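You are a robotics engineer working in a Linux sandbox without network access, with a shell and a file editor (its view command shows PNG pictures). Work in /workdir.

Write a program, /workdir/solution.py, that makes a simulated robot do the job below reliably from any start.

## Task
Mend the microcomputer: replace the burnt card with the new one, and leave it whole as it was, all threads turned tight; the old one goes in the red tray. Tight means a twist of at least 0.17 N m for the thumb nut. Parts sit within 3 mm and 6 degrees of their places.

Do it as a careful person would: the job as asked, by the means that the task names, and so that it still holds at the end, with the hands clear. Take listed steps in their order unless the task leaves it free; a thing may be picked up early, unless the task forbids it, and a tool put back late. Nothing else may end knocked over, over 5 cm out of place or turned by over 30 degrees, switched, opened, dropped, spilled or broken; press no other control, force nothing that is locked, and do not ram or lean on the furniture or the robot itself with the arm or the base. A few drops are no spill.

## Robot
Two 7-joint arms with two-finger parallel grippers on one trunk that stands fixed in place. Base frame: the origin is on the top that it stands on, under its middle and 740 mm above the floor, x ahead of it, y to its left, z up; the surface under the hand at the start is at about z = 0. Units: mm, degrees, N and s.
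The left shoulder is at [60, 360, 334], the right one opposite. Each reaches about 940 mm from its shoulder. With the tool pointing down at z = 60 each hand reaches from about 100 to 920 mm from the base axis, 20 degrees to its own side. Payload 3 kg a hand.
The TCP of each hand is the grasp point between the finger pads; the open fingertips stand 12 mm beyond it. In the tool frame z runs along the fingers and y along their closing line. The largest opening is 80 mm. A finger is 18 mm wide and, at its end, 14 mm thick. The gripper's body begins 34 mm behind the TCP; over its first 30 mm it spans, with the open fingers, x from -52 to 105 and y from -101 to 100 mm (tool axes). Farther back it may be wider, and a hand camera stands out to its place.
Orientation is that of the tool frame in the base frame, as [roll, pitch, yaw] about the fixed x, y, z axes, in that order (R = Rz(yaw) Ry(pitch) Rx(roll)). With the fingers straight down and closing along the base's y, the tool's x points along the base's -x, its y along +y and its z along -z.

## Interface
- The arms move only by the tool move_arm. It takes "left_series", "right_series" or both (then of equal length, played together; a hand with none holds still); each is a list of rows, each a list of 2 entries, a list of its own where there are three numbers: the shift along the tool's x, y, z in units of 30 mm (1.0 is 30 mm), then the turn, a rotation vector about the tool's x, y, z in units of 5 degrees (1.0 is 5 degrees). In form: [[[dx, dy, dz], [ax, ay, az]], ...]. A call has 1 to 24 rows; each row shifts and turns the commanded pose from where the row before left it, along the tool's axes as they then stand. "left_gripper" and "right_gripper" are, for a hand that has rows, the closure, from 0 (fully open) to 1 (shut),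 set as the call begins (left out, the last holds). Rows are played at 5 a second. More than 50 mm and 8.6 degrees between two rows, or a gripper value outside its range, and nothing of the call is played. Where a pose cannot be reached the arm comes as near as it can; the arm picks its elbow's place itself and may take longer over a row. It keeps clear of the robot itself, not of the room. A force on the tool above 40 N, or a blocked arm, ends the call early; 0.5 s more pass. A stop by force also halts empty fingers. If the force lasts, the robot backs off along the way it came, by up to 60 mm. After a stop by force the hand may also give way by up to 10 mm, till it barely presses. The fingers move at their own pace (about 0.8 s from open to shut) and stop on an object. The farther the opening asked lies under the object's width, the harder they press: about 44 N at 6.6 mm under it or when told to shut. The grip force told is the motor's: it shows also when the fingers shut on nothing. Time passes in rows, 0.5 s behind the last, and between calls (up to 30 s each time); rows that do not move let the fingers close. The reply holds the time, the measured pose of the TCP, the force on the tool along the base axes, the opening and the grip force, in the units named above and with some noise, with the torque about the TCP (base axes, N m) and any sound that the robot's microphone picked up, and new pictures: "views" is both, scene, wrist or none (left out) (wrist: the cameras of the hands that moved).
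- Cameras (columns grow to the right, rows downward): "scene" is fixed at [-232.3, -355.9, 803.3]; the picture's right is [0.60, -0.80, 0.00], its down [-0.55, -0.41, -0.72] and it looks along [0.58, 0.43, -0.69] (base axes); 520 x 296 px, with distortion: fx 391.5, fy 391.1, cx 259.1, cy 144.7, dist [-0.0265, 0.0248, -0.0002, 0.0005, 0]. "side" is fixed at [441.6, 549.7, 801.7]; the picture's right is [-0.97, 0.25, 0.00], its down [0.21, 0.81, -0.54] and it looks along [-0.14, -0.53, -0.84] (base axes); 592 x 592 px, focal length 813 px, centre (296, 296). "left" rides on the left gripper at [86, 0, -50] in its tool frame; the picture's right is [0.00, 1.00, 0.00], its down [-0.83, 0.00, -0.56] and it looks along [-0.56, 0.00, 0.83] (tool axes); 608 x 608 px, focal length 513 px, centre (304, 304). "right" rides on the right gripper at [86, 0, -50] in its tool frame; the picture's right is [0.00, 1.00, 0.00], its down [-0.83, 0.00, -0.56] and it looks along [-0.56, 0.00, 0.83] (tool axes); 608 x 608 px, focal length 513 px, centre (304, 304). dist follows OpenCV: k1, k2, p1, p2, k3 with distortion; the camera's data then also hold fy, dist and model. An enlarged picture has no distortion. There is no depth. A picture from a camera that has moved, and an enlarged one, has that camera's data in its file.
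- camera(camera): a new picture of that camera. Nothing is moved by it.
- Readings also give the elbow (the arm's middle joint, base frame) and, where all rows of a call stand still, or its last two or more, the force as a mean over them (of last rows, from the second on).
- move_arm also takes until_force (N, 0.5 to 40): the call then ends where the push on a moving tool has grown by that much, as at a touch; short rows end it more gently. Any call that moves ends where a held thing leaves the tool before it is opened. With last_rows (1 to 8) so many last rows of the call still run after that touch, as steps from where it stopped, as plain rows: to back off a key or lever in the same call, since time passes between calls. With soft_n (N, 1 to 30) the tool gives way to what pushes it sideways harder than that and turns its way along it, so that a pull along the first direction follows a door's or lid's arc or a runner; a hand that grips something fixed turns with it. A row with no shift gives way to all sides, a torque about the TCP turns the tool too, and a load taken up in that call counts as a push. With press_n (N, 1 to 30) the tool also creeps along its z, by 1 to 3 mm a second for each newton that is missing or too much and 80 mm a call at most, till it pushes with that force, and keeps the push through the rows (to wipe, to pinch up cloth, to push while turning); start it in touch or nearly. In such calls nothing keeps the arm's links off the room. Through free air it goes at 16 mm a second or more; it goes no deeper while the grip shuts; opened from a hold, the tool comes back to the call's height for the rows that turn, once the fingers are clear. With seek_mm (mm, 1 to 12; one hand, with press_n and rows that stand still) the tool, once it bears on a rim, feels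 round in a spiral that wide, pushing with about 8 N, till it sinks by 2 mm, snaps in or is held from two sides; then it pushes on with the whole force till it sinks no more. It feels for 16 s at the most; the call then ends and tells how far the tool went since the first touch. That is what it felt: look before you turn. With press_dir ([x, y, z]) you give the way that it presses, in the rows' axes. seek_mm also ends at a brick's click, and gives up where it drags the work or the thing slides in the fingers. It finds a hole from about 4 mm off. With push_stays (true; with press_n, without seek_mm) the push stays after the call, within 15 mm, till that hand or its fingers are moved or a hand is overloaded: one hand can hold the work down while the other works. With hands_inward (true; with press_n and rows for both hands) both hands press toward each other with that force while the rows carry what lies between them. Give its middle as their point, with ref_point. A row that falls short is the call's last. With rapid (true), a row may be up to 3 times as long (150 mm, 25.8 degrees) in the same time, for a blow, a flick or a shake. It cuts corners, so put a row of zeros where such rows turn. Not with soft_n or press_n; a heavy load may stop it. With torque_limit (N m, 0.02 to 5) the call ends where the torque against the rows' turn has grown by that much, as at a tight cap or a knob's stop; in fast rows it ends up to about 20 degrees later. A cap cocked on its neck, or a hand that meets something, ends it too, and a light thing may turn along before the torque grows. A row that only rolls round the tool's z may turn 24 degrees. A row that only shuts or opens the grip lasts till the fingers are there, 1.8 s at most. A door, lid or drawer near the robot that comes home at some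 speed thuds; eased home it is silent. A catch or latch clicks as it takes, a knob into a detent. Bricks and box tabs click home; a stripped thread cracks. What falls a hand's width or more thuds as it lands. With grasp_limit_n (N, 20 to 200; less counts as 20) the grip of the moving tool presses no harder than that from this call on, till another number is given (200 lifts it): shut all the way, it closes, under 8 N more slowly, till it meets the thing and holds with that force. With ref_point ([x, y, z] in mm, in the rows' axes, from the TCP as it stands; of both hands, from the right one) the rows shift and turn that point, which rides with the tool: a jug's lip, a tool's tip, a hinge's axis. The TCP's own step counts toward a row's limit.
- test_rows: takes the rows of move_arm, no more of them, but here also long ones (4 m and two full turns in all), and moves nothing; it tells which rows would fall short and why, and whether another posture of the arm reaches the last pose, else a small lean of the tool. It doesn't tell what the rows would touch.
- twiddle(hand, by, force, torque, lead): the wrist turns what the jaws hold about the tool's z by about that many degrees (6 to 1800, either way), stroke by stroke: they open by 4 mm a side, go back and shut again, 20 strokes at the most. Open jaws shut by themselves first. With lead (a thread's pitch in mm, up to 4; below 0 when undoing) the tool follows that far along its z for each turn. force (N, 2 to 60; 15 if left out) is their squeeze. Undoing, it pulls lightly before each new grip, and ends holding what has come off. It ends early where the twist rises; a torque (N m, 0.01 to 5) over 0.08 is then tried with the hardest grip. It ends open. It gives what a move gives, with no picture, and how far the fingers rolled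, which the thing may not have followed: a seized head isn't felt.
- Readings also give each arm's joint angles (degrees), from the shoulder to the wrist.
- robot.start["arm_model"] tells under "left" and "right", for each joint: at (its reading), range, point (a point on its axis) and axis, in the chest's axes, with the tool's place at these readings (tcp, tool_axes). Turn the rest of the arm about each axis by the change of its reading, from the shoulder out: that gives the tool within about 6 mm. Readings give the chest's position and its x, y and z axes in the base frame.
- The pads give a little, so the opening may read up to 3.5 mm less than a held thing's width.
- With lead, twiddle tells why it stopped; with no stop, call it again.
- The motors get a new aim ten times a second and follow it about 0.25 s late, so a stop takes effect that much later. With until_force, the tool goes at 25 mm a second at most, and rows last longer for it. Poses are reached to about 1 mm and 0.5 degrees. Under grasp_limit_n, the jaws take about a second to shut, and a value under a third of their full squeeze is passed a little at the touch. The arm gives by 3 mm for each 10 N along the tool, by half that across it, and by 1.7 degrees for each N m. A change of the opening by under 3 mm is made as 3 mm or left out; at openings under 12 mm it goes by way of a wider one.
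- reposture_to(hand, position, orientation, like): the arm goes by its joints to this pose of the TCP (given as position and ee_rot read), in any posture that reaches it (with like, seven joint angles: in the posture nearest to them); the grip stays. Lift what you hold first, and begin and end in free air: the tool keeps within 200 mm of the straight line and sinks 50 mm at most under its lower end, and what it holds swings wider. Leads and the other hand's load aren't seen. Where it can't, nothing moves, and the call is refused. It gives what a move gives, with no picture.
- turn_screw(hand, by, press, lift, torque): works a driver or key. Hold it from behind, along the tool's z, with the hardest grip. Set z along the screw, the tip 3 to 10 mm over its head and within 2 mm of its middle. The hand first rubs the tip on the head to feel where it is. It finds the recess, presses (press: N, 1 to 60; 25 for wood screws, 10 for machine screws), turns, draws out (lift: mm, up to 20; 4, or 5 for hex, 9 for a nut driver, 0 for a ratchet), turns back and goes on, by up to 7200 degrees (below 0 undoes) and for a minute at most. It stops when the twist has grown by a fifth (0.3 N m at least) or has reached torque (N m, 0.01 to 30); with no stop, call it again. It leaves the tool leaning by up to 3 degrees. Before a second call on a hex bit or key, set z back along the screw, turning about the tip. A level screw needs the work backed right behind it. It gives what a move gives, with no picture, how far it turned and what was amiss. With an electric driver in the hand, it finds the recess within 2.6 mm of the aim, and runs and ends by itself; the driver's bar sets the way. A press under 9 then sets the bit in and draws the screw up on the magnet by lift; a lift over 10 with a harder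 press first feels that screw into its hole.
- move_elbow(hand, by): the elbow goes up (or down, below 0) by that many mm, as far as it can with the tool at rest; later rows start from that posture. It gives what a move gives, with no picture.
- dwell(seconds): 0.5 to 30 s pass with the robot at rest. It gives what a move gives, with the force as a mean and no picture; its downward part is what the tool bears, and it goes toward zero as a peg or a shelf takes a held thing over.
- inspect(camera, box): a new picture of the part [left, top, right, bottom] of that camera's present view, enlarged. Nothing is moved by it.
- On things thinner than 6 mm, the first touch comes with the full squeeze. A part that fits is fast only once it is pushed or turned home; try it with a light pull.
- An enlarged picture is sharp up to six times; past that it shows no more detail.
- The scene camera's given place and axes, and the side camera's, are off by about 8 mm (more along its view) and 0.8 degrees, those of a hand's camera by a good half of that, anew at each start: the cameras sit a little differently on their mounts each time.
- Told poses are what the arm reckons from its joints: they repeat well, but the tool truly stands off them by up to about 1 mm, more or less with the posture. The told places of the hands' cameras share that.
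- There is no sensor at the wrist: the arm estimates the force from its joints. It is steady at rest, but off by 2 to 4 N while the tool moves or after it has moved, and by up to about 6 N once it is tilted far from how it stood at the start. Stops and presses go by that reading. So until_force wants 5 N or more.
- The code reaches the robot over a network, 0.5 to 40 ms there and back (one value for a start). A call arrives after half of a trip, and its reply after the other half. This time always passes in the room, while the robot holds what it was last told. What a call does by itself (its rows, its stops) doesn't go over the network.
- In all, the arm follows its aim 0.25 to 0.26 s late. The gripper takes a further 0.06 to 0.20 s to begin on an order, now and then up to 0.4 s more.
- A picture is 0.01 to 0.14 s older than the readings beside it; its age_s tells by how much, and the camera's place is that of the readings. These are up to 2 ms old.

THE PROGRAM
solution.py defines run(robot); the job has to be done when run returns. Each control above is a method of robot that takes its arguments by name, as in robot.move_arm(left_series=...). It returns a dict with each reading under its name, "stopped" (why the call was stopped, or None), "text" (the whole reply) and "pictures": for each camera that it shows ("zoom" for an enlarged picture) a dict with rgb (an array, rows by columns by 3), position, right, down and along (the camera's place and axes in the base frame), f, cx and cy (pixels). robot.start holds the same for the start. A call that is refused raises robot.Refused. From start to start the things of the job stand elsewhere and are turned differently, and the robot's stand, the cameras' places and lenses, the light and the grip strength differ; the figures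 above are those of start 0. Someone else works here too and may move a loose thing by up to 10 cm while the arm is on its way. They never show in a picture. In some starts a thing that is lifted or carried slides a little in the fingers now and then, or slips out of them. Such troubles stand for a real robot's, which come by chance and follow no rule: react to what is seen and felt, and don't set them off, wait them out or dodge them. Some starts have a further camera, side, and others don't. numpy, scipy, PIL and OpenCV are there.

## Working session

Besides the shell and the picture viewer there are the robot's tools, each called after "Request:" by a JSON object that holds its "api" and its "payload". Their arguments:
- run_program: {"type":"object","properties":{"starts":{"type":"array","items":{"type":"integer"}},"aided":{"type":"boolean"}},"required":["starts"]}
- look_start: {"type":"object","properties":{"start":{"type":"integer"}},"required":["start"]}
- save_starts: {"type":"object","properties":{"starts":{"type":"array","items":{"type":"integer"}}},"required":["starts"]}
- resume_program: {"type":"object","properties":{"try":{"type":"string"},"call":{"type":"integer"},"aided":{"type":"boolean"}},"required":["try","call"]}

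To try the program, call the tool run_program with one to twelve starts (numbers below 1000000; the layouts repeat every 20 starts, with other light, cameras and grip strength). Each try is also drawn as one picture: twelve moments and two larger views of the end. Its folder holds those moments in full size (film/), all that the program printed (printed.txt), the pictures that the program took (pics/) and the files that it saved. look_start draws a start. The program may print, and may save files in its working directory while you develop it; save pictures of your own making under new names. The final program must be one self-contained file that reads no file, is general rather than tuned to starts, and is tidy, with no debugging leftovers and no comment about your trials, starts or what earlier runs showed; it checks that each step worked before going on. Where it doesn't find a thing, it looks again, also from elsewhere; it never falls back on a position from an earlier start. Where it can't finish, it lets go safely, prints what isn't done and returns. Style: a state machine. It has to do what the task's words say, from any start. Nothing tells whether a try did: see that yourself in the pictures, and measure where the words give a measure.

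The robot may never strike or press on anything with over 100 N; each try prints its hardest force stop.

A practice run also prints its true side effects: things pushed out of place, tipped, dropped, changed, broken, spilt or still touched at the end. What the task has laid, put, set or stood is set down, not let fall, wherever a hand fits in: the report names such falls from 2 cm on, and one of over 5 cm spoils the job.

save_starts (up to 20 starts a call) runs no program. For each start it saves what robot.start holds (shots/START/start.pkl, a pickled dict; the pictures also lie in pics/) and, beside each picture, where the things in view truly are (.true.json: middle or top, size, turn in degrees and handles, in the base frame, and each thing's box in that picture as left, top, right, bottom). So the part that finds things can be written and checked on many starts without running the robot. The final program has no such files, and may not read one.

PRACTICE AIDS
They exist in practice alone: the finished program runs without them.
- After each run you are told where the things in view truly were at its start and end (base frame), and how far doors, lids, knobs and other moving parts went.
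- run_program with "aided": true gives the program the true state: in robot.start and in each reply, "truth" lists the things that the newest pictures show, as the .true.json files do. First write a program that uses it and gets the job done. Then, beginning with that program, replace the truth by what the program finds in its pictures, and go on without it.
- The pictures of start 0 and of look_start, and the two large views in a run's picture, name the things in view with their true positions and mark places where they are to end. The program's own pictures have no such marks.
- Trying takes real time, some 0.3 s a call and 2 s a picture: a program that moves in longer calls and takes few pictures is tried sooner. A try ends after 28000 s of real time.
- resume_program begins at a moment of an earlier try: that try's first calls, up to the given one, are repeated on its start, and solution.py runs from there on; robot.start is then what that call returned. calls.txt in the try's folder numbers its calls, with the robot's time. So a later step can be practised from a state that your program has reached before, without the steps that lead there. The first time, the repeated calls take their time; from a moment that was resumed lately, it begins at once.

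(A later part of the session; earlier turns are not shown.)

```bash
cd /workdir/dev; cat vis.py
```

```text
from collections import Counter
from contextlib import suppress
from functools import cached_property
from itertools import product

import cv2
import numpy as np
from scipy.ndimage import maximum_filter1d
from scipy.optimize import least_squares
from scipy.spatial import ConvexHull
from scipy.spatial.transform import Rotation as Rot

UP = np.array([0.0, 0.0, 1.0])


def first(pair):
    return pair[0]


def pose(p=(0, 0, 0), R=None):
    T = np.eye(4)
    T[:3, 3] = p
    if R is not None:
        T[:3, :3] = R
    return T


def turn(axis, degrees):
    return Rot.from_euler(axis, degrees, degrees=True).as_matrix()


def upright(x, y, z, yaw=0.0):
    return pose((x, y, z), turn('z', yaw))


def nudge(v):
    """Pose from three shifts (mm) and a rotation vector (degrees); several poses from rows of them."""
    v = np.asarray(v, float)
    T = np.tile(np.eye(4), v.shape[:-1] + (1, 1))
    T[..., :3, 3], T[..., :3, :3] = v[..., :3], Rot.from_rotvec(np.radians(v[..., 3:])).as_matrix()
    return T


def inv(T):
    return pose(-T[:3, :3].T @ T[:3, 3], T[:3, :3].T)


def carry(T, points):
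    return np.asarray(points, float) @ T[:3, :3].T + T[:3, 3]


def yaw_of(T):
    return np.degrees(np.arctan2(T[1, 0], T[0, 0]))


def tilt_of(T):
    return np.degrees(np.arccos(np.clip(T[2, 2], -1, 1)))


def angle_between(A, B):
    return np.degrees(np.arccos(np.clip((np.trace(A[:3, :3].T @ B[:3, :3]) - 1) / 2, -1, 1)))


def distance(A, B):
    return np.linalg.norm((A - B)[:3, 3])


def wrap(angle, period=360.0):
    return (angle + period / 2) % period - period / 2


def raised(T, by):
    return pose((0, 0, by)) @ T


def drawn_back(T, by):
    """A tool pose moved back along its fingers."""
    return T @ pose((0, 0, -by))


def carry_each(poses, points):
    """The points as each of several poses puts them: (poses, points, 3)."""
    poses = np.asarray(poses)
    return points @ poses[:, :3, :3].transpose(0, 2, 1) + poses[:, None, :3, 3]


def block(xs, ys, zs, step=10.0):
    """Points that fill a box given by three (low, high) pairs."""
    axes = [np.linspace(low, high, int(np.ceil((high - low) / step)) + 1) for low, high in (xs, ys, zs)]
    return np.stack(np.meshgrid(*axes, indexing='ij'), -1).reshape(-1, 3)


def ramp(values, zero, one):
    return np.clip((values - zero) / (one - zero), 0, 1)


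class View:
    """A hand camera's picture.

    `mount` corrects the camera's told pose; `screens` are the solids, with their poses,
    that the hand itself puts in front of the camera.
    """

    def __init__(self, picture, mount, screens):
        self.rgb, self.screens = np.asarray(picture['rgb'], np.float32), screens
        self.f = picture['f']
        self.centre = np.array([picture['cx'], picture['cy']]) - 0.5
        axes = np.column_stack([picture['right'], picture['down'], picture['along']])
        self.told = pose(picture['position'], Rot.from_matrix(axes).as_matrix())
        self.T = self.told if mount is None else self.told @ mount
        self.smooth = cv2.GaussianBlur(self.rgb, (0, 0), 0.6)

    @property
    def eye(self):
        return self.T[:3, 3]

    def pixels(self, local):
        return self.f * local[..., :2] / np.maximum(local[..., 2:], 1e-3) + self.centre

    def project(self, points):
        return self.pixels(carry(inv(self.T), points))

    def shows(self, uv, margin=0):
        h, w = self.rgb.shape[:2]
        return np.all((uv >= margin) & (uv <= np.array([w, h]) - 1 - margin), axis=-1)

    def unhidden(self, points):
        return ~np.any([solid.hides(carry(inv(T), points), carry(inv(T), self.eye)) for solid, T in self.screens], 0)

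    @cached_property
    def clear(self):
        """1 at the pixels that no screen covers, else 0."""
        mask = np.ones(self.rgb.shape[:2], np.float32)
        for solid, T in self.screens:
            cv2.fillConvexPoly(mask, cv2.convexHull(np.int32(self.project(carry(T, solid.corners)))), 0)
        return cv2.erode(mask, np.ones((5, 5), np.uint8))

    def sees(self, uv):
        return self.shows(uv, 2) & (self.sample(self.clear, uv) > 0.5)

    @cached_property
    def hues(self):
        """Red against blue and green against both, as logarithms: these hardly change in shadow."""
        r, g, b = np.moveaxis(np.log(cv2.GaussianBlur(self.rgb, (0, 0), 1.0) + 2), -1, 0)
        return np.dstack([r - b, 2 * g - r - b])

    @cached_property
    def colours(self):
        """How well each pixel answers to some named colours, from 0 to 1."""
        warm, green = np.moveaxis(self.hues, -1, 0)
        grey = cv2.GaussianBlur(self.rgb.mean(2), (0, 0), 1.0) + 5
        around = cv2.morphologyEx(grey, cv2.MORPH_CLOSE, np.ones((self.span(45),) * 2, np.uint8))
        red, dark = ramp(green, -0.3, -0.55) * ramp(warm, 0.6, 0.9), ramp(grey / around, 0.8, 0.55)
        board = ramp(green, 0.25, 0.5) * ramp(green - warm, 0.05, 0.3)
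        yellow = ramp(green, 0.28, 0.5) * ramp(warm, 0.45, 0.7) * ramp(green - warm, 0.55, 0.25)
        return {'yellow': yellow, 'not yellow': 1 - yellow, 'red': red, 'not red': 1 - red,
                'green': board, 'not green': 1 - board, 'blue': ramp(warm, -0.45, -0.8),
                'board': np.maximum(board, 0.7 * ramp(grey, 50, 35)),
                'dark': dark * ramp(np.abs(green), 0.5, 0.25), 'not dark': 1 - dark}

    def span(self, size):
        """About how many pixels a length on the bench covers."""
        return int(np.clip(size * self.f / self.eye[2], 3, 300)) | 1

    def on_plane(self, uv, z):
        uv = np.asarray(uv, float)
        rays = np.concatenate([(uv - self.centre) / self.f, np.ones(uv.shape[:-1] + (1,))], -1)
        rays = rays @ self.T[:3, :3].T
        return self.eye + rays * ((z - self.eye[2]) / rays[..., 2:])

    def sample(self, image, uv):
        uv = uv.astype(np.float32)
        return cv2.remap(image, uv[..., 0], uv[..., 1], cv2.INTER_LINEAR, borderMode=cv2.BORDER_REPLICATE)

    def plan(self, image, middle, z, half, cell):
        """The image laid on the level plane z (rows along x, columns along y)."""
        steps = np.arange(-half, half + cell / 2, cell)
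        x, y = np.meshgrid(middle[0] + steps, middle[1] + steps, indexing='ij')
        points = np.stack([x, y, np.full_like(x, z)], -1)
        uv = self.project(points)
        return self.sample(image, uv), self.shows(uv), points


class Edges:
    """Points on a thing's edges, with their directions.

    `side` points across each edge, out of the face that it bounds; `sign` is +1 where
    that face is brighter than what lies beyond, -1 where darker and 0 where unknown.
    """

    def __init__(self, points, side, along, sign=0):
        self.points = np.asarray(points, float).reshape(-1, 3)
        self.side = np.broadcast_to(np.asarray(side, float), self.points.shape)
        self.along = np.broadcast_to(np.asarray(along, float), self.points.shape)
        self.sign = np.broadcast_to(sign, len(self.points))

    def __add__(self, other):
        return Edges(*(np.concatenate([getattr(self, k), getattr(other, k)])
                       for k in ('points', 'side', 'along', 'sign')))

    def where(self, keep):
        return Edges(self.points[keep], self.side[keep], self.along[keep], self.sign[keep])

    def facing_away(self, eye):
        """Keeps the edges whose side wall is hidden from the eye."""
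        return self.where(np.sum((eye - self.points) * self.side, 1) < 0)


def line(a, b, side, sign=0, step=2.0):
    a, b = np.array(a, float), np.array(b, float)
    length = np.linalg.norm(b - a)
    count = max(1, round(length / step))
    return Edges(a + np.outer((np.arange(count) + 0.5) / count, b - a), side, (b - a) / length, sign)


def arc(centre, radius, start=0, end=360, count=36, sign=0, hole=False):
    a = np.radians(start + (end - start) * (np.arange(count) + 0.5) / count)
    out = np.column_stack([np.cos(a), np.sin(a), 0 * a])
    return Edges(np.asarray(centre) + radius * out, -out if hole else out, np.cross(UP, out), sign)


def joined(parts):
    parts = list(parts)
    return sum(parts[1:], parts[0])


class Solid:
    """A convex body."""

    def __init__(self, corners, sign=0):
        self.corners = np.asarray(corners, float)
        hull = ConvexHull(self.corners)
        self.planes = hull.equations
        lines, faces = [], []
        for (i, k), j in np.ndenumerate(hull.neighbors):
            m, n = self.planes[[i, j], :3]
            if i < j and m @ n < 0.9999:
                lines.append(line(*self.corners[np.delete(hull.simplices[i], k)], m + n, sign))
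                faces += [(i, j)] * len(lines[-1].points)
        self.edges, self.faces = joined(lines), np.array(faces)

    def outline(self, eye):
        front = (self.planes @ np.r_[eye, 1] > 0)[self.faces]
        return self.edges.where(front[:, 0] != front[:, 1])

    def hides(self, points, eye):
        """True where the body lies between a point and the eye."""
        start = points @ self.planes[:, :3].T + self.planes[:, 3] + 0.1
        end = self.planes @ np.r_[eye, 1] + 0.1
        share = start / np.where(start == end, 1e-9, start - end)
        enter = np.where(start > 0, np.where(end > 0, np.inf, share), 0).max(-1)
        return enter < np.where((start <= 0) & (end > 0), share, 1).min(-1)


def box(xs, ys, zs, bevel=0.0):
    """A box from three (low, high) pairs, with bevelled edges."""
    corners = np.array([(x, y, z) for x in xs for y in ys for z in zs], float)
    inward = np.sign(corners.mean(0) - corners) * bevel
    return Solid(np.vstack([corners + inward * (1 - axis) for axis in np.eye(3)]) if bevel else corners)


def round_body(rings, sign=0, middle=(0, 0), count=32):
    """A body of revolution from (radius, height) pairs."""
    return Solid(np.vstack([arc((*middle, z), radius, count=count).points for radius, z in rings]), sign)


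class Model:
    """A thing as a camera sees it: the outlines of its solids and the marks on them."""

    def __init__(self, solids, marks=(), screens=()):
        self.solids, self.marks, self.screens = solids, list(marks), list(screens)

    def __call__(self, eye):
        edges = joined([solid.outline(eye) for solid in self.solids] + self.marks)
        hidden = np.any([solid.hides(edges.points, eye) for solid in self.solids + self.screens], 0)
        return edges.where(~hidden)


FINGER = Solid([(x * s, y, z) for s in (-1, 1) for x, y, z in
                ((10.5, -1.5, 13.2), (10.5, 15, 13.2), (10.5, -1.5, -10), (13, 14, -36), (13, 45, -36))])


def match_edges(view, edges, T, reach):
    """Seeks each edge point across its line, up to `reach` pixels from where T puts it."""
    to_camera = inv(view.T) @ T
    uv = view.pixels(carry(to_camera, edges.points))
    along = view.pixels(carry(to_camera, edges.points + 0.1 * edges.along)) - uv
    along /= np.linalg.norm(along, axis=1, keepdims=True) + 1e-12
    normal = along[:, ::-1] * [1, -1]
    outward = view.pixels(carry(to_camera, edges.points + 0.1 * edges.side)) - uv
    normal *= np.where(np.sum(outward * normal, 1) < 0, -1, 1)[:, None]
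    offsets = np.arange(-reach - 1.5, reach + 1.6, 0.5)
    across = uv[:, None] + offsets[None, :, None] * normal[:, None]
    profile = np.mean([view.sample(view.smooth, across + k * along[:, None]) for k in (-1.5, 0, 1.5)], 0)
    fall = (profile[:, :-4] - profile[:, 4:]) / (profile.mean(1, keepdims=True) + 20)
    offsets = offsets[2:-2]
    strength = np.where(edges.sign[:, None] == 0, np.sqrt(np.mean(fall ** 2, 2)),
                        edges.sign[:, None] * fall.mean(2))
    inner = strength[:, 1:-1]
    peak = (inner >= strength[:, :-2]) & (inner > strength[:, 2:]) & (inner > 0.035)
    merit = np.where(peak, np.sqrt(np.abs(inner)) * np.exp(-0.7 * (offsets[1:-1] / reach) ** 2), 0)
    rows, best = np.arange(len(uv)), merit.argmax(1) + 1
    a, b, c = (strength[rows, best + k] for k in (-1, 0, 1))
    shift = offsets[best] + 0.25 * (a - c) / np.minimum(a - 2 * b + c, -1e-6)
    shown = view.shows(uv, 4) & view.unhidden(carry(T, edges.points))
    found = shown & (merit.max(1) > 0)
    return edges.points[found], (uv + shift[:, None] * normal)[found], normal[found], shown.sum()


def misfit(view, match, to_camera):
    points, uv, normal, _ = match
    return np.sum((view.pixels(carry(to_camera, points)) - uv) * normal, 1)


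def fit(views, model, T, slack, reaches=(8, 5, 3, 2)):
    """Moves the pose T till model(eye) lies on the pictures' edges.

    `slack` holds the expected errors of T along and about its own axes (0: fixed).
    Returns the pose and the share of edge points that agree with it.
    """
    slack = np.array(slack, float)
    free = slack > 0

    def posed(x):
        v = np.zeros(6)
        v[free] = x * slack[free]
        return T @ nudge(v)

    x, share = np.zeros(free.sum()), 0.0
    for reach in reaches:
        now = posed(x)
        matches = [match_edges(v, model(carry(inv(now), v.eye)), now, reach) for v in views]
        if sum(len(m[0]) for m in matches) < 12:
            return T, 0.0

        def errors(x):
            return np.concatenate([misfit(v, m, inv(v.T) @ posed(x)) for v, m in zip(views, matches)])

        scale = max(0.4, reach / 4)
        x = least_squares(lambda x: np.r_[softened(errors(x), scale), x], x, max_nfev=15).x
        share = np.sum(np.abs(errors(x)) < 1.0) / sum(m[3] for m in matches)
    return posed(x), share


def softened(errors, scale):
    """Residuals whose squares grow only logarithmically, so that stray edges count little."""
    return np.sign(errors) * np.sqrt(np.log1p((errors / scale) ** 2))
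```

```bash
cd /workdir/dev; cat things.py
```

```text
def blobs(view, colour, size):
    """The middles of the picture's best patches of a colour and about this size (mm)."""
    span, image = view.span(size), view.colours[colour] * view.clear
    level = cv2.GaussianBlur(cv2.blur(image, (span, span)) - cv2.blur(image, (3 * span, 3 * span)), (0, 0), span / 8)
    found = []
    while len(found) < 40 and level.max() > 0.12:
        row, column = np.unravel_index(level.argmax(), level.shape)
        found.append((column, row))
        cv2.circle(level, (int(column), int(row)), span, 0, -1)
    return np.array(found, float).reshape(-1, 2)


class Patch:
    """Points of a thing that have a colour. Given a normal, they show only from that side."""
    sharpness = 1

    def __init__(self, colour, points, normal=None, grazing=0.15):
        self.colour, self.points, self.normal, self.grazing = colour, np.array(points, float), normal, grazing

    def shown(self, view, poses):
        """Where the points are at each pose, and how well they face the camera."""
        spots = carry_each(poses, self.points)
        if self.normal is None:
            return spots, 1.0
        sight = view.eye - spots[:, 0]
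        facing = np.sum(sight * (poses[:, :3, :3] @ self.normal), 1) / np.linalg.norm(sight, axis=1)
        return spots, ramp(facing, self.grazing, self.grazing + 0.25)[:, None]


class Halo(Patch):
    """A ring that faces the camera and keeps a margin round some points of a thing."""
    RING = arc((0, 0, 0), 1, count=20).points

    def __init__(self, colour, points, margin, sharpness=1):
        super().__init__(colour, points)
        self.margin, self.sharpness = margin, sharpness

    def shown(self, view, poses):
        spots, ring = carry_each(poses, self.points), self.RING @ view.T[:3, :3].T
        middle = spots.mean(1, keepdims=True)
        return middle + (((spots - middle) @ ring.T).max(1) + self.margin)[..., None] * ring, 1.0


def painted(views, poses, paint):
    """How well the pictures' colours agree with a list of patches at each of several poses, from 0 to 1."""
    total, weight = 0.3 * np.log(0.3), 0.3
    for view in views:
        for patch in paint:
            spots, facing = patch.shown(view, poses)
            uv = view.project(spots)
            seen = view.sees(uv) * facing
            agreement = np.sum(view.sample(view.colours[patch.colour], uv) * seen, 1) / (seen.sum(1) + 1e-6)
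            total, weight = total + seen.mean(1) * np.log(agreement ** patch.sharpness + 0.02), weight + seen.mean(1)
    return np.exp(total / weight)


def orientations(leans, yaws, rolls=(0,)):
    return np.array([turn('z', yaw) @ turn('x', lean) @ turn('y', roll) for lean in leans for yaw in yaws for roll in rolls])


class Thing:
    """A part of the job. `T` is its pose, or None while it is lost; `last` is the pose it was last known in.

    For finding it, a kind of thing gives its `paint` and `solids`, the `centre` and `size` of its first patch,
    the `heights` at which that may be, and the `turns` it may lie in. For holding it, it gives the `handle` point
    and how far beyond the TCP that should be (`depth`); the fingers close along its x axis. It comes free within
    `lift` mm and `pull` N, lies on the bench at the tilts `rests`, and is fitted with the hand's tilt within `leans`.
    It can be drawn along the bench by pressing on one of its `pads`.
    """
    slack, axes, halo, level, leans, contrast = (3, 3, 2, 3, 3, 3), [1, 2], [], 3, (-15, 20), 1.0

    def __init__(self, name):
        self.name, self.T, self.last, self.twin = name, None, None, None

    def lose(self, last=None):
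        self.T, self.last = None, self.last if last is None else last

    @property
    def middle(self):
        return carry(self.last, self.centre)

    @property
    def bottom(self):
        return carry(self.last, self.cloud)[:, 2].min()

    def guesses(self, views, near=None, heights=None):
        """Rough poses with their scores, best first: a few at each patch of its colour."""
        colour, found = self.paint[0].colour, []
        seeds = blobs(views[0], colour, self.size)
        if near is not None:
            seeds = seeds[np.linalg.norm(views[0].on_plane(seeds, near[2]) - near, axis=1) < 75][:4]
        core = [Patch(colour, self.centre + self.size * block(*[(-0.3, 0.3)] * 3, 0.3))] + self.halo
        turns = np.array([pose(-R @ self.centre, R) for R in self.turns])
        for uv in seeds[:8]:
            middles = np.array([pose(views[0].on_plane(uv, z) + shift) for z in heights or self.heights
                                for shift in self.size * block((-0.2, 0.2), (-0.2, 0.2), (0, 0), 0.1)])
            middles = middles[np.argsort(-painted(views, middles @ pose(-self.centre), core))[:30]]
            likely = turns[np.argsort(-self.likeness(views, middles[0] @ turns))[:200]]
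            poses = (middles[:, None] @ likely).reshape(-1, 4, 4)
            scores = self.likeness(views, poses)
            for _ in range(1 if near is None else 3):
                best = poses[scores.argmax()]
                found.append(self.polish(views, best))
                scores[np.sum(poses[:, :3, self.axes] * best[:3, self.axes], 1).min(1) > 0.9] = 0
        return sorted(found, key=first, reverse=True)

    def candidates(self, views, near=None):
        """Rough poses from two pictures, best first."""
        guesses = [guess for pair in (views, views[::-1]) if pair for guess in self.guesses(pair, near)]
        return sorted(((score, T) for score, T in guesses if score > 0.35 and not self.is_twin(T)), key=first, reverse=True)

    def identify(self, views, near):
        """How sure it is, from about 1 on, that the thing lies near a point, and its pose there."""
        def judged(score, T, reaches):
            merit, T = self.refit(views, T, reaches)
            sure = merit * self.possible(T[None])[0] + score / 2 + 0.04 * self.kept_turn(T)
            return sure * (not self.is_twin(T)), T, score

        fits = sorted((judged(*guess, (18, 10, 6, 3, 2)) for guess in self.candidates(views, near)[:10]), key=first)
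        jolts = nudge(np.random.default_rng(0).normal(size=(8, 6)) * self.slack * (0.4, 0.4, 0.4, 1.5, 1.5, 1.5))
        fits += [judged(score, T @ jolt, (8, 5, 3, 2)) for _, T, score in fits[-4:] for jolt in jolts]
        return max(fits, key=first, default=(0, None))[:2]

    def likeness(self, views, poses):
        return painted(views, poses, self.paint) * self.possible(poses)

    def possible(self, poses):
        """1 for each pose that it can have, down to 0 for one that takes it through something."""
        return ramp((poses[:, 2, :3] @ self.cloud.T).min(1) + poses[:, 2, 3], -16, -5)

    def polish(self, views, T):
        """The score and the pose near T that the colours bear out best."""
        trials = np.random.default_rng(0).normal(size=(150, 6)) * self.slack * (1, 1, 1, 3, 3, 3)
        about = pose(self.centre)
        for scale in (1.0, 0.7, 0.5, 0.3):
            scores = self.likeness(views, T @ about @ nudge(scale * trials) @ inv(about))
            T = T @ about @ nudge(scale * trials[np.argsort(-scores)[:8]].mean(0)) @ inv(about)
        return self.likeness(views, T[None])[0], T

    def model_at(self, T):
        return Model(self.solids)

    def refit(self, views, T, reaches=(12, 6, 3, 2)):
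        """A better pose near T, and how well edges and colours bear it out, from 0 to 1."""
        T, share = fit(views, self.model_at(T), T, self.slack, reaches)
        len(views) > 1 or note('    refit', self.name, show(T), 'share %.2f' % share, self.paint and painted(views, T[None], self.paint).round(2))  #dev
        return share / self.contrast * min(1, painted(views, T[None], self.paint)[0] / 0.6 if self.paint else 1), T

    def measure(self, view):
        return self.refit([view], self.T)

    def is_twin(self, T):
        """True if a pose is that of the other thing of its kind."""
        if self.twin is None or self.twin.last is None:
            return False
        return np.linalg.norm(carry(T - self.twin.last, [self.handle, self.cloud.mean(0)]), axis=1).min() < 0.6 * self.width

    def kept_turn(self, T):
        """1 if a pose is turned like the last one, down to -1 for the opposite."""
        return np.sum(T[:3, self.axes] * self.last[:3, self.axes], 0).min()

    def fit_in_hand(self, view, tool, hold):
        """Seeks it round its supposed place between the fingers. Returns the share of edges found and the hold."""
        about = pose(carry(hold, self.handle))
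        slides = np.insert(block((-9, 9), (-6, 15), (-48, 48), 3), [1, 2, 3], 0, axis=1)
        slides = slides[np.argsort(np.linalg.norm(slides * (1, 1, 1, 1, 0.5, 1), axis=1))]
        starts = tool @ about @ nudge(slides) @ inv(about) @ hold
        best = (0.0, starts[0])
        for T in self.likely_starts(view, starts):
            T, share = fit([view], self.model_in_hand, T, (1, 3, 3, 5, 1.5, 1.5), (12, 6, 3, 2))
            note('    in hand', show(inv(tool) @ T), 'share %.2f' % share)  #dev
            best = max(best, (share - self.doubt(view, T), T), key=first)
            if best[0] > self.sure:
                break
        return best[0], inv(tool) @ best[1]

    def doubt(self, view, T):
        """How much the colours speak against a pose in the hand."""
        return 0

    def likely_starts(self, view, starts):
        """Most often it has kept its place or sunk straight down."""
        return [*(raised(starts[0], -depth) for depth in range(0, 24, 3)), *starts[1:24]]

    def laid_flat(self, T):
        return T

    def grip(self, T, R):
        """The tool pose with the orientation R that takes it at the pose T."""
        return self.off_floor(T, pose(carry(T, self.handle), R) @ pose((0, 0, -self.depth)))

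    def off_floor(self, T, tool):
        """Raises a tool pose till the fingertips are clear of what the thing lies on."""
        floor = max(carry(T, self.cloud)[:, 2].min(), 0)
        return raised(tool, max(0, floor + 1.2 - carry(tool, finger_cloud(self.opening))[:, 2].min()))

    def is_pinched(self, hold):
        return False

    def squared(self, hold):
        """A hold as the closed fingers make it: centred, and with its x axis on their line."""
        if abs(hold[1, 2]) > 0.6 or self.is_pinched(hold):
            return hold
        x, z = np.array([0, np.copysign(1, hold[1, 0]), 0]), hold[:3, 2] * (1, 0, 1)
        z = z / np.linalg.norm(z)
        return pose(carry(hold, self.handle) * (1, 0, 1), np.column_stack([x, np.cross(z, x), z])) @ pose(-self.handle)


class Tray(Thing):
    FLOOR = 4.0
    rim = np.vstack([block((x, x), (-57, 57), (26, 26)) for x in (-57, 57)]
                    + [block((-57, 57), (y, y), (26, 26)) for y in (-57, 57)])
    cloud = np.vstack([rim, block((-50, 50), (-50, 50), (0, 0), 25)])
    solids = [box((-57.5, 57.5), (-57.5, 57.5), (0, 26), 2)]
    paint = [Patch('red', block((-53, 53), (-53, 53), (24, 24), 13)), Patch('not red', rim * (1.13, 1.13, 1))]
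    centre, size, heights, turns = np.array([0, 0, 24]), 90, [24], orientations([0], range(-45, 45, 5))
    slack, contrast = (4, 4, 0, 0, 0, 3), 0.65


class Card(Thing):
    """Its frame lies in the middle of the tab's top, with the chips toward -y. It is held by the tab's ends."""
    cloud = np.vstack([block((-35, 35), (0, 0), (-70, -12)), block((-18, 18), (-4.5, 4.5), (-16, 0), 18)])
    solids = [box((-18, 18), (-4.5, 4.5), (-16, 0), 1), box((-35, 35), (-0.8, 0.8), (-62, -12)),
              box((-17.5, 27.5), (-0.8, 0.8), (-70, -61))]
    body = np.vstack([block((-35, 35), (0, 0), (-62, -12), 2), block((-17, 27), (0, 0), (-70, -64), 2),
                      block((-18, 18), (-4.5, 4.5), (-16, 0), 3)])
    chips = np.array([(x, 0, z) for x in (-21, -7, 7, 21) for z in (-30, -35, -49)], float)
    board = np.vstack([block((x, x), (0, 0), (-57, -15), 7) for x in (-32, 32)] + [chips])
    paint = [Patch('yellow', block((-16, 16), (-2.5, 2.5), (-14, -2), 5)), Patch('board', board),
             Patch('not green', chips - (0, 3, 0), (0, -1, 0)), Patch('green', chips, (0, 1, 0)),
             Halo('not yellow', block((-17, 17), (-4, 4), (-15, -1), 40), 2.5, sharpness=4)]
    foot = [Patch('yellow', block((-15, 25), (0, 0), (-68.5, -64), 1.5)), Patch('green', block((-33, 33), (0, 0), (-60.5, -60.5), 2))]
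    centre, size, heights = np.array([0, 0, -8]), 14, range(4, 150, 3)
    turns = np.vstack([orientations((0, 15, -15, 88, -88), range(0, 360, 10)),
                       orientations((0, 15, -15), range(0, 360, 15), (-70, -45, -30, -15, 15, 30, 45, 70)),
                       orientations((0, 20, -20), range(0, 360, 20), range(95, 266, 24)),
                       orientations((30, -30, 50, -50, 70, -70), range(0, 360, 20), range(-90, 91, 30))])
    handle, depth, width, opening, squeeze, lift, pull = np.array([0, 0, -8]), 10.4, 35.5, 50, 60, 45, 9
    rests, leans, model_in_hand, sure = (90, -90), (-17, 28), Model(solids), 0.84
    pads = np.array([(0, 0, -8), (0, 0, -35), (-18, 0, -35), (18, 0, -35), (0, 0, -52)])

    def __init__(self, name, cage):
        super().__init__(name)
        self.cage = cage

    def possible(self, poses):
        return super().possible(poses) * ramp(self.cage.clash(carry_each(poses, self.cloud)), 0.25, 0.02)

    def model_at(self, T):
        """Standing, it is in its stand or in the cage, and only its top shows."""
        return self.top if tilt_of(T) < 25 else Model(self.solids)

    def top(self, eye):
        edges = Model(self.solids)(eye)
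        return edges.where(edges.points[:, 2] > -27)

    def kept_turn(self, T):
        """A card that fell and still stands will hardly have turned its back."""
        kept = super().kept_turn(T)
        return 5 * kept if kept < 0 and max(tilt_of(T), tilt_of(self.last)) < 30 else kept

    def fit_in_hand(self, view, tool, hold):
        """In the hand, it shows plainly which side has the chips."""
        holds = np.array([hold, hold @ pose(R=turn('z', 180))])
        supposed, turned = painted([view], tool @ holds, self.paint)
        return super().fit_in_hand(view, tool, holds[int(turned > max(1.8 * supposed, 0.6))])

    def laid_flat(self, T):
        """The pose it would have if it fell over where it leans."""
        down = np.copysign(1, T[2, 1]) * UP
        x = np.cross(down, T[:3, 2])
        x /= np.linalg.norm(x) + 1e-9
        middle = carry(T, (0, 0, -35)) * (1, 1, 0) + 4 * UP
        return pose(middle, np.column_stack([x, down, np.cross(x, down)])) @ pose((0, 0, 35))

    def likely_starts(self, view, starts):
        return [starts[0], *starts[np.argsort(-painted([view], starts, self.paint + self.foot))[:8]], *starts[1:12]]

    def doubt(self, view, T):
        """The rows of chips have edges like the board's foot; the gold contacts tell them apart."""
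        foot, whole = (painted([view], T[None], paint)[0] for paint in (self.foot, self.paint))
        return 0.12 * ramp(foot, 0.55, 0.2) + 0.2 * ramp(whole, 0.7, 0.4)

    def is_pinched(self, hold):
        return abs(hold[1, 1]) > 0.6

    def pinches(self, T, opening):
        """Tool poses for taking a card that stands on edge by its faces, anywhere along its top."""
        found, yaw = [], yaw_of(T[:, 1:]) + 90
        for half, tilt in product((0, 180), (0, -18, 18)):
            tool = hand_pose(*carry(T, (0, 0, -35)), yaw + half, tilt)
            x, y, z = carry(inv(tool) @ T, self.body).T
            for along, depth in product(range(-42, 43, 6), (6, 10, 15)):
                under = np.abs(x - along) < 9
                tip = z[under].min(initial=np.inf) + depth
                between = y[under & (z < tip)]
                if len(between) > 20 and np.ptp(between) < opening - 7 and tip - z.min() < 40:
                    found.append(tool @ pose((along, (between.min() + between.max()) / 2, tip - FINGERTIP)))
        return found if abs(T[2, 1]) < 0.75 else []

    def grips(self, T):
        """The fingers may lean any way about the tab's length or stand to one side, and end just short of the board."""
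        found = []
        for side, yaw, lean in product((0, 3.5, -3.5, 7, -7), (90, -90), range(-120, 121, 5)):
            tool = self.grip(T @ pose((0, side, 0)), (T @ hand_pose(0, 0, 0, yaw, lean))[:3, :3])
            finger = carry(inv(T) @ tool, block((-9, 9), (0, 0), (-8, FINGERTIP), 1))
            level = finger[np.abs(finger[:, 1]) < 2, 2]
            if len(level) > 20 and tilt_of(tool) > 123 and side * T[2, 1] > -2:
                found.append(self.off_floor(T, pose(T[:3, 2] * (-10.9 - level.min())) @ tool))
        return found


class BurntCard(Card):
    paint = [Patch('yellow', block((-16, -8), (-2.5, 2.5), (-14, -2), 4)), *Card.paint[1:3], Card.paint[4]]
    centre, size, leans = np.array([-12, 0, -8]), 11, (-180, 180)


class Nut(Thing):
    """Its frame lies in the middle of its top. `side` tells its stud; `height` is how far above its seat it is on it."""
    LENGTH = 17.0
    cloud = np.vstack([arc((0, 0, z), radius, count=16).points for radius, z in ((12, 0), (12, -10), (6.5, -LENGTH))])
    solids = [round_body(((11.7, 0), (12.6, -0.9), (12.6, -9.4), (11.7, -10.3))), round_body(((6.5, -9.5), (6.5, -LENGTH)))]
    hole = arc((0, 0, 0), 3.5, count=20, hole=True)
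    halo = [Halo('not dark', [(0, 0, -5)], 19)]
    paint = [Patch('dark', np.vstack([arc((0, 0, z), 10.5, count=12).points for z in (-1.5, -8.5)])), *halo,
             Patch('dark', arc((0, 0, 0), 5, count=6).points, (0, 0, 1)),
             Patch('yellow', arc((0, 0, -15.5), 4, count=8).points, (0, 0, -1), -0.3)]
    centre, size, heights = np.array([0, 0, -5]), 18, range(5, 141, 3)
    turns = np.vstack([orientations((0, 180), [0]), orientations((25, 49, 70, 90, 120, 150), range(0, 360, 15))])
    slack, axes, level = (3, 3, 2, 4, 4, 0), [2], 12
    handle, depth, width, opening, squeeze, lift, pull = centre, 6.0, 23.5, 36, 30, 10, 6
    rests, model_in_hand, sure, pads = (0,), Model(solids, [hole]), 0.88, centre[None]

    def __init__(self, name, side):
        super().__init__(name)
        self.side, self.height = side, 0.0

    def lose(self, last=None):
        super().lose(last)
        self.height = None

    def likeness(self, views, poses):
        """Its colours tell little of its tilt; in doubt, it is upright."""
        return super().likeness(views, poses) * (0.95 + 0.05 * ramp(poses[:, 2, 2], 0.9, 1))

    def model_at(self, T):
        return Model(self.solids if tilt_of(T) > 25 else self.solids[:1], [self.hole])

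    def grips(self, T):
        """Any way round; for a nut that lies, also squarely across its axis."""
        yaws, tilts = list(range(0, 360, 15)), [0, -25, 25, 40, 50]
        if 10 < tilt_of(T) < 170:
            yaws += [np.degrees(np.arctan2(T[1, 2], T[0, 2])) + half for half in (0, 180)]
            tilts += [min(tilt_of(T), 50)]
        return [self.grip(T, hand_pose(0, 0, 0, yaw, tilt)[:3, :3]) for yaw in yaws for tilt in tilts]


class Lid(Thing):
    """Its frame lies in the middle of its top face, y through the holes. It is held across its handle."""
    cloud = np.vstack([block((-45, 45), (-82, 82), (-2, -2)), block((-7, 7), (-20, 20), (23, 23))])
    solids = [box((-45, 45), (-82, 82), (-2, 0))]
    paint, centre, heights = None, np.zeros(3), (2, 12, LID_TOP, LID_TOP + 9)
    handle, depth, width, opening, squeeze, lift, pull = np.array([0, 0, 10]), 5.0, 13.5, 34, 40, 16, 9
    rests, model_in_hand, sure = (0,), staticmethod(lid_model), 0.93
    pads = np.array([(0, 0, 20), (-28, 0, 0), (28, 0, 0), (0, -48, 0), (0, 48, 0)])

    def guesses(self, views, near=None, heights=None):
        """Of the two turns that look alike, the one nearer to its last turn counts."""
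        middle, half = (views[0].on_plane(views[0].centre, 50), 200) if near is None else (near, 70)
        yaws = np.arange(-90, 90, 3) + (0 if self.last is None else yaw_of(self.last))
        return spot_lid(views[0], middle, half, self.heights if heights is None else heights, yaws)

    def measure(self, view):
        """The vent slots repeat, so the whole pattern is sought too."""
        starts = [self.T] + [T for _, T in self.guesses([view], self.T[:3, 3], [self.T[2, 3]])]
        return max((self.refit([view], T) for T in starts), key=first)

    def model_at(self, T):
        return lid_model

    def grips(self, T):
        return [self.grip(T, (T @ hand_pose(0, 0, 0, yaw))[:3, :3]) for yaw in (90, -90)]


class Cage(Lid):
    """It has the frame of its closed lid. While it is open, it is seen by the tops of the cards in it."""
    SLOTS, TAB_TOP = (42, 14, -14, -42), -4.4
    cloud = np.vstack([block((-54, 54), (-82, 82), (-LID_TOP, -LID_TOP)), block((-54, 54), (-82, 82), (-75, -75)),
                       block((-44, 44), (-78, 78), (-3, -3)), [(0, STUD_Y, 12), (0, -STUD_Y, 12)]])
    tabs = [Patch('red', block((-16, 16), (40, 44), (-18, -6), 5)), Patch('blue', block((-16, 16), (-16, -12), (-18, -6), 5))]
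    centre, size, closed, filled = np.array([0, 42, -12]), 14, True, SLOTS

    @property
    def slack(self):
        return (3, 3, 1, 0.4, 0.4, 2) if self.closed else (3, 3, 0, 0, 0, 2)

    @property
    def turns(self):
        return orientations([0], yaw_of(self.last) + np.arange(-60, 61, 4))

    @property
    def paint(self):
        return None if self.closed else self.tabs

    @property
    def pillars(self):
        """Its floor, end walls, studs, rails, guides and cards."""
        found = [(0, 0, 54, 82, -85)]
        for s in (-1, 1):
            found += [(0, s * STUD_Y, 43, 7, -3), (0, s * STUD_Y, 3, 3, 12), (s * 40, 0, 2, 65, -35)]
            found += [(s * 36.5, y, 3.5, 5, -25) for y in self.SLOTS]
        return found + [(0, y, *size) for y in self.filled for size in ((18, 4.5, self.TAB_TOP), (35, 1, self.TAB_TOP - 12))]

    def clash(self, points):
        """For each set of points, the share that is cut off from the rest by the cage's sides or its cards."""
        x, y, z = np.moveaxis(carry(inv(self.last), points), -1, 0)
        bays = np.where((np.abs(x) < 42) & (np.abs(y) < STUD_Y), np.searchsorted(sorted(self.filled), y), -1)
        shares = np.array([np.mean((bays == bay) & (z < -20), -1) for bay in range(-1, 5)])
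        return shares.sum(0) - shares.max(0)

    def slot(self, y):
        """The pose of a card that is home in a slot."""
        return self.T @ pose((0, y, self.TAB_TOP))

    def model_at(self, T):
        return lid_model if self.closed else self.card_tops

    def refit(self, *arguments):
        merit, T = super().refit(*arguments)
        return merit, upright(*T[:2, 3], LID_TOP, yaw_of(T))

    def card_tops(self, eye):
        tops = [Solid(solid.corners + (0, y, self.TAB_TOP)) for y in self.filled for solid in Card.solids[:2]]
        edges = Model(tops, screens=[box((-43, 43), (y - 7, y + 7), (-80, -3)) for y in (-STUD_Y, STUD_Y)])(eye)
        return edges.where(edges.points[:, 2] > -24)

    def guesses(self, views, near=None, heights=None):
        if self.closed:
            return Lid.guesses(self, views, near, [LID_TOP])
        return Thing.guesses(self, views, near, [LID_TOP + self.centre[2]])
```

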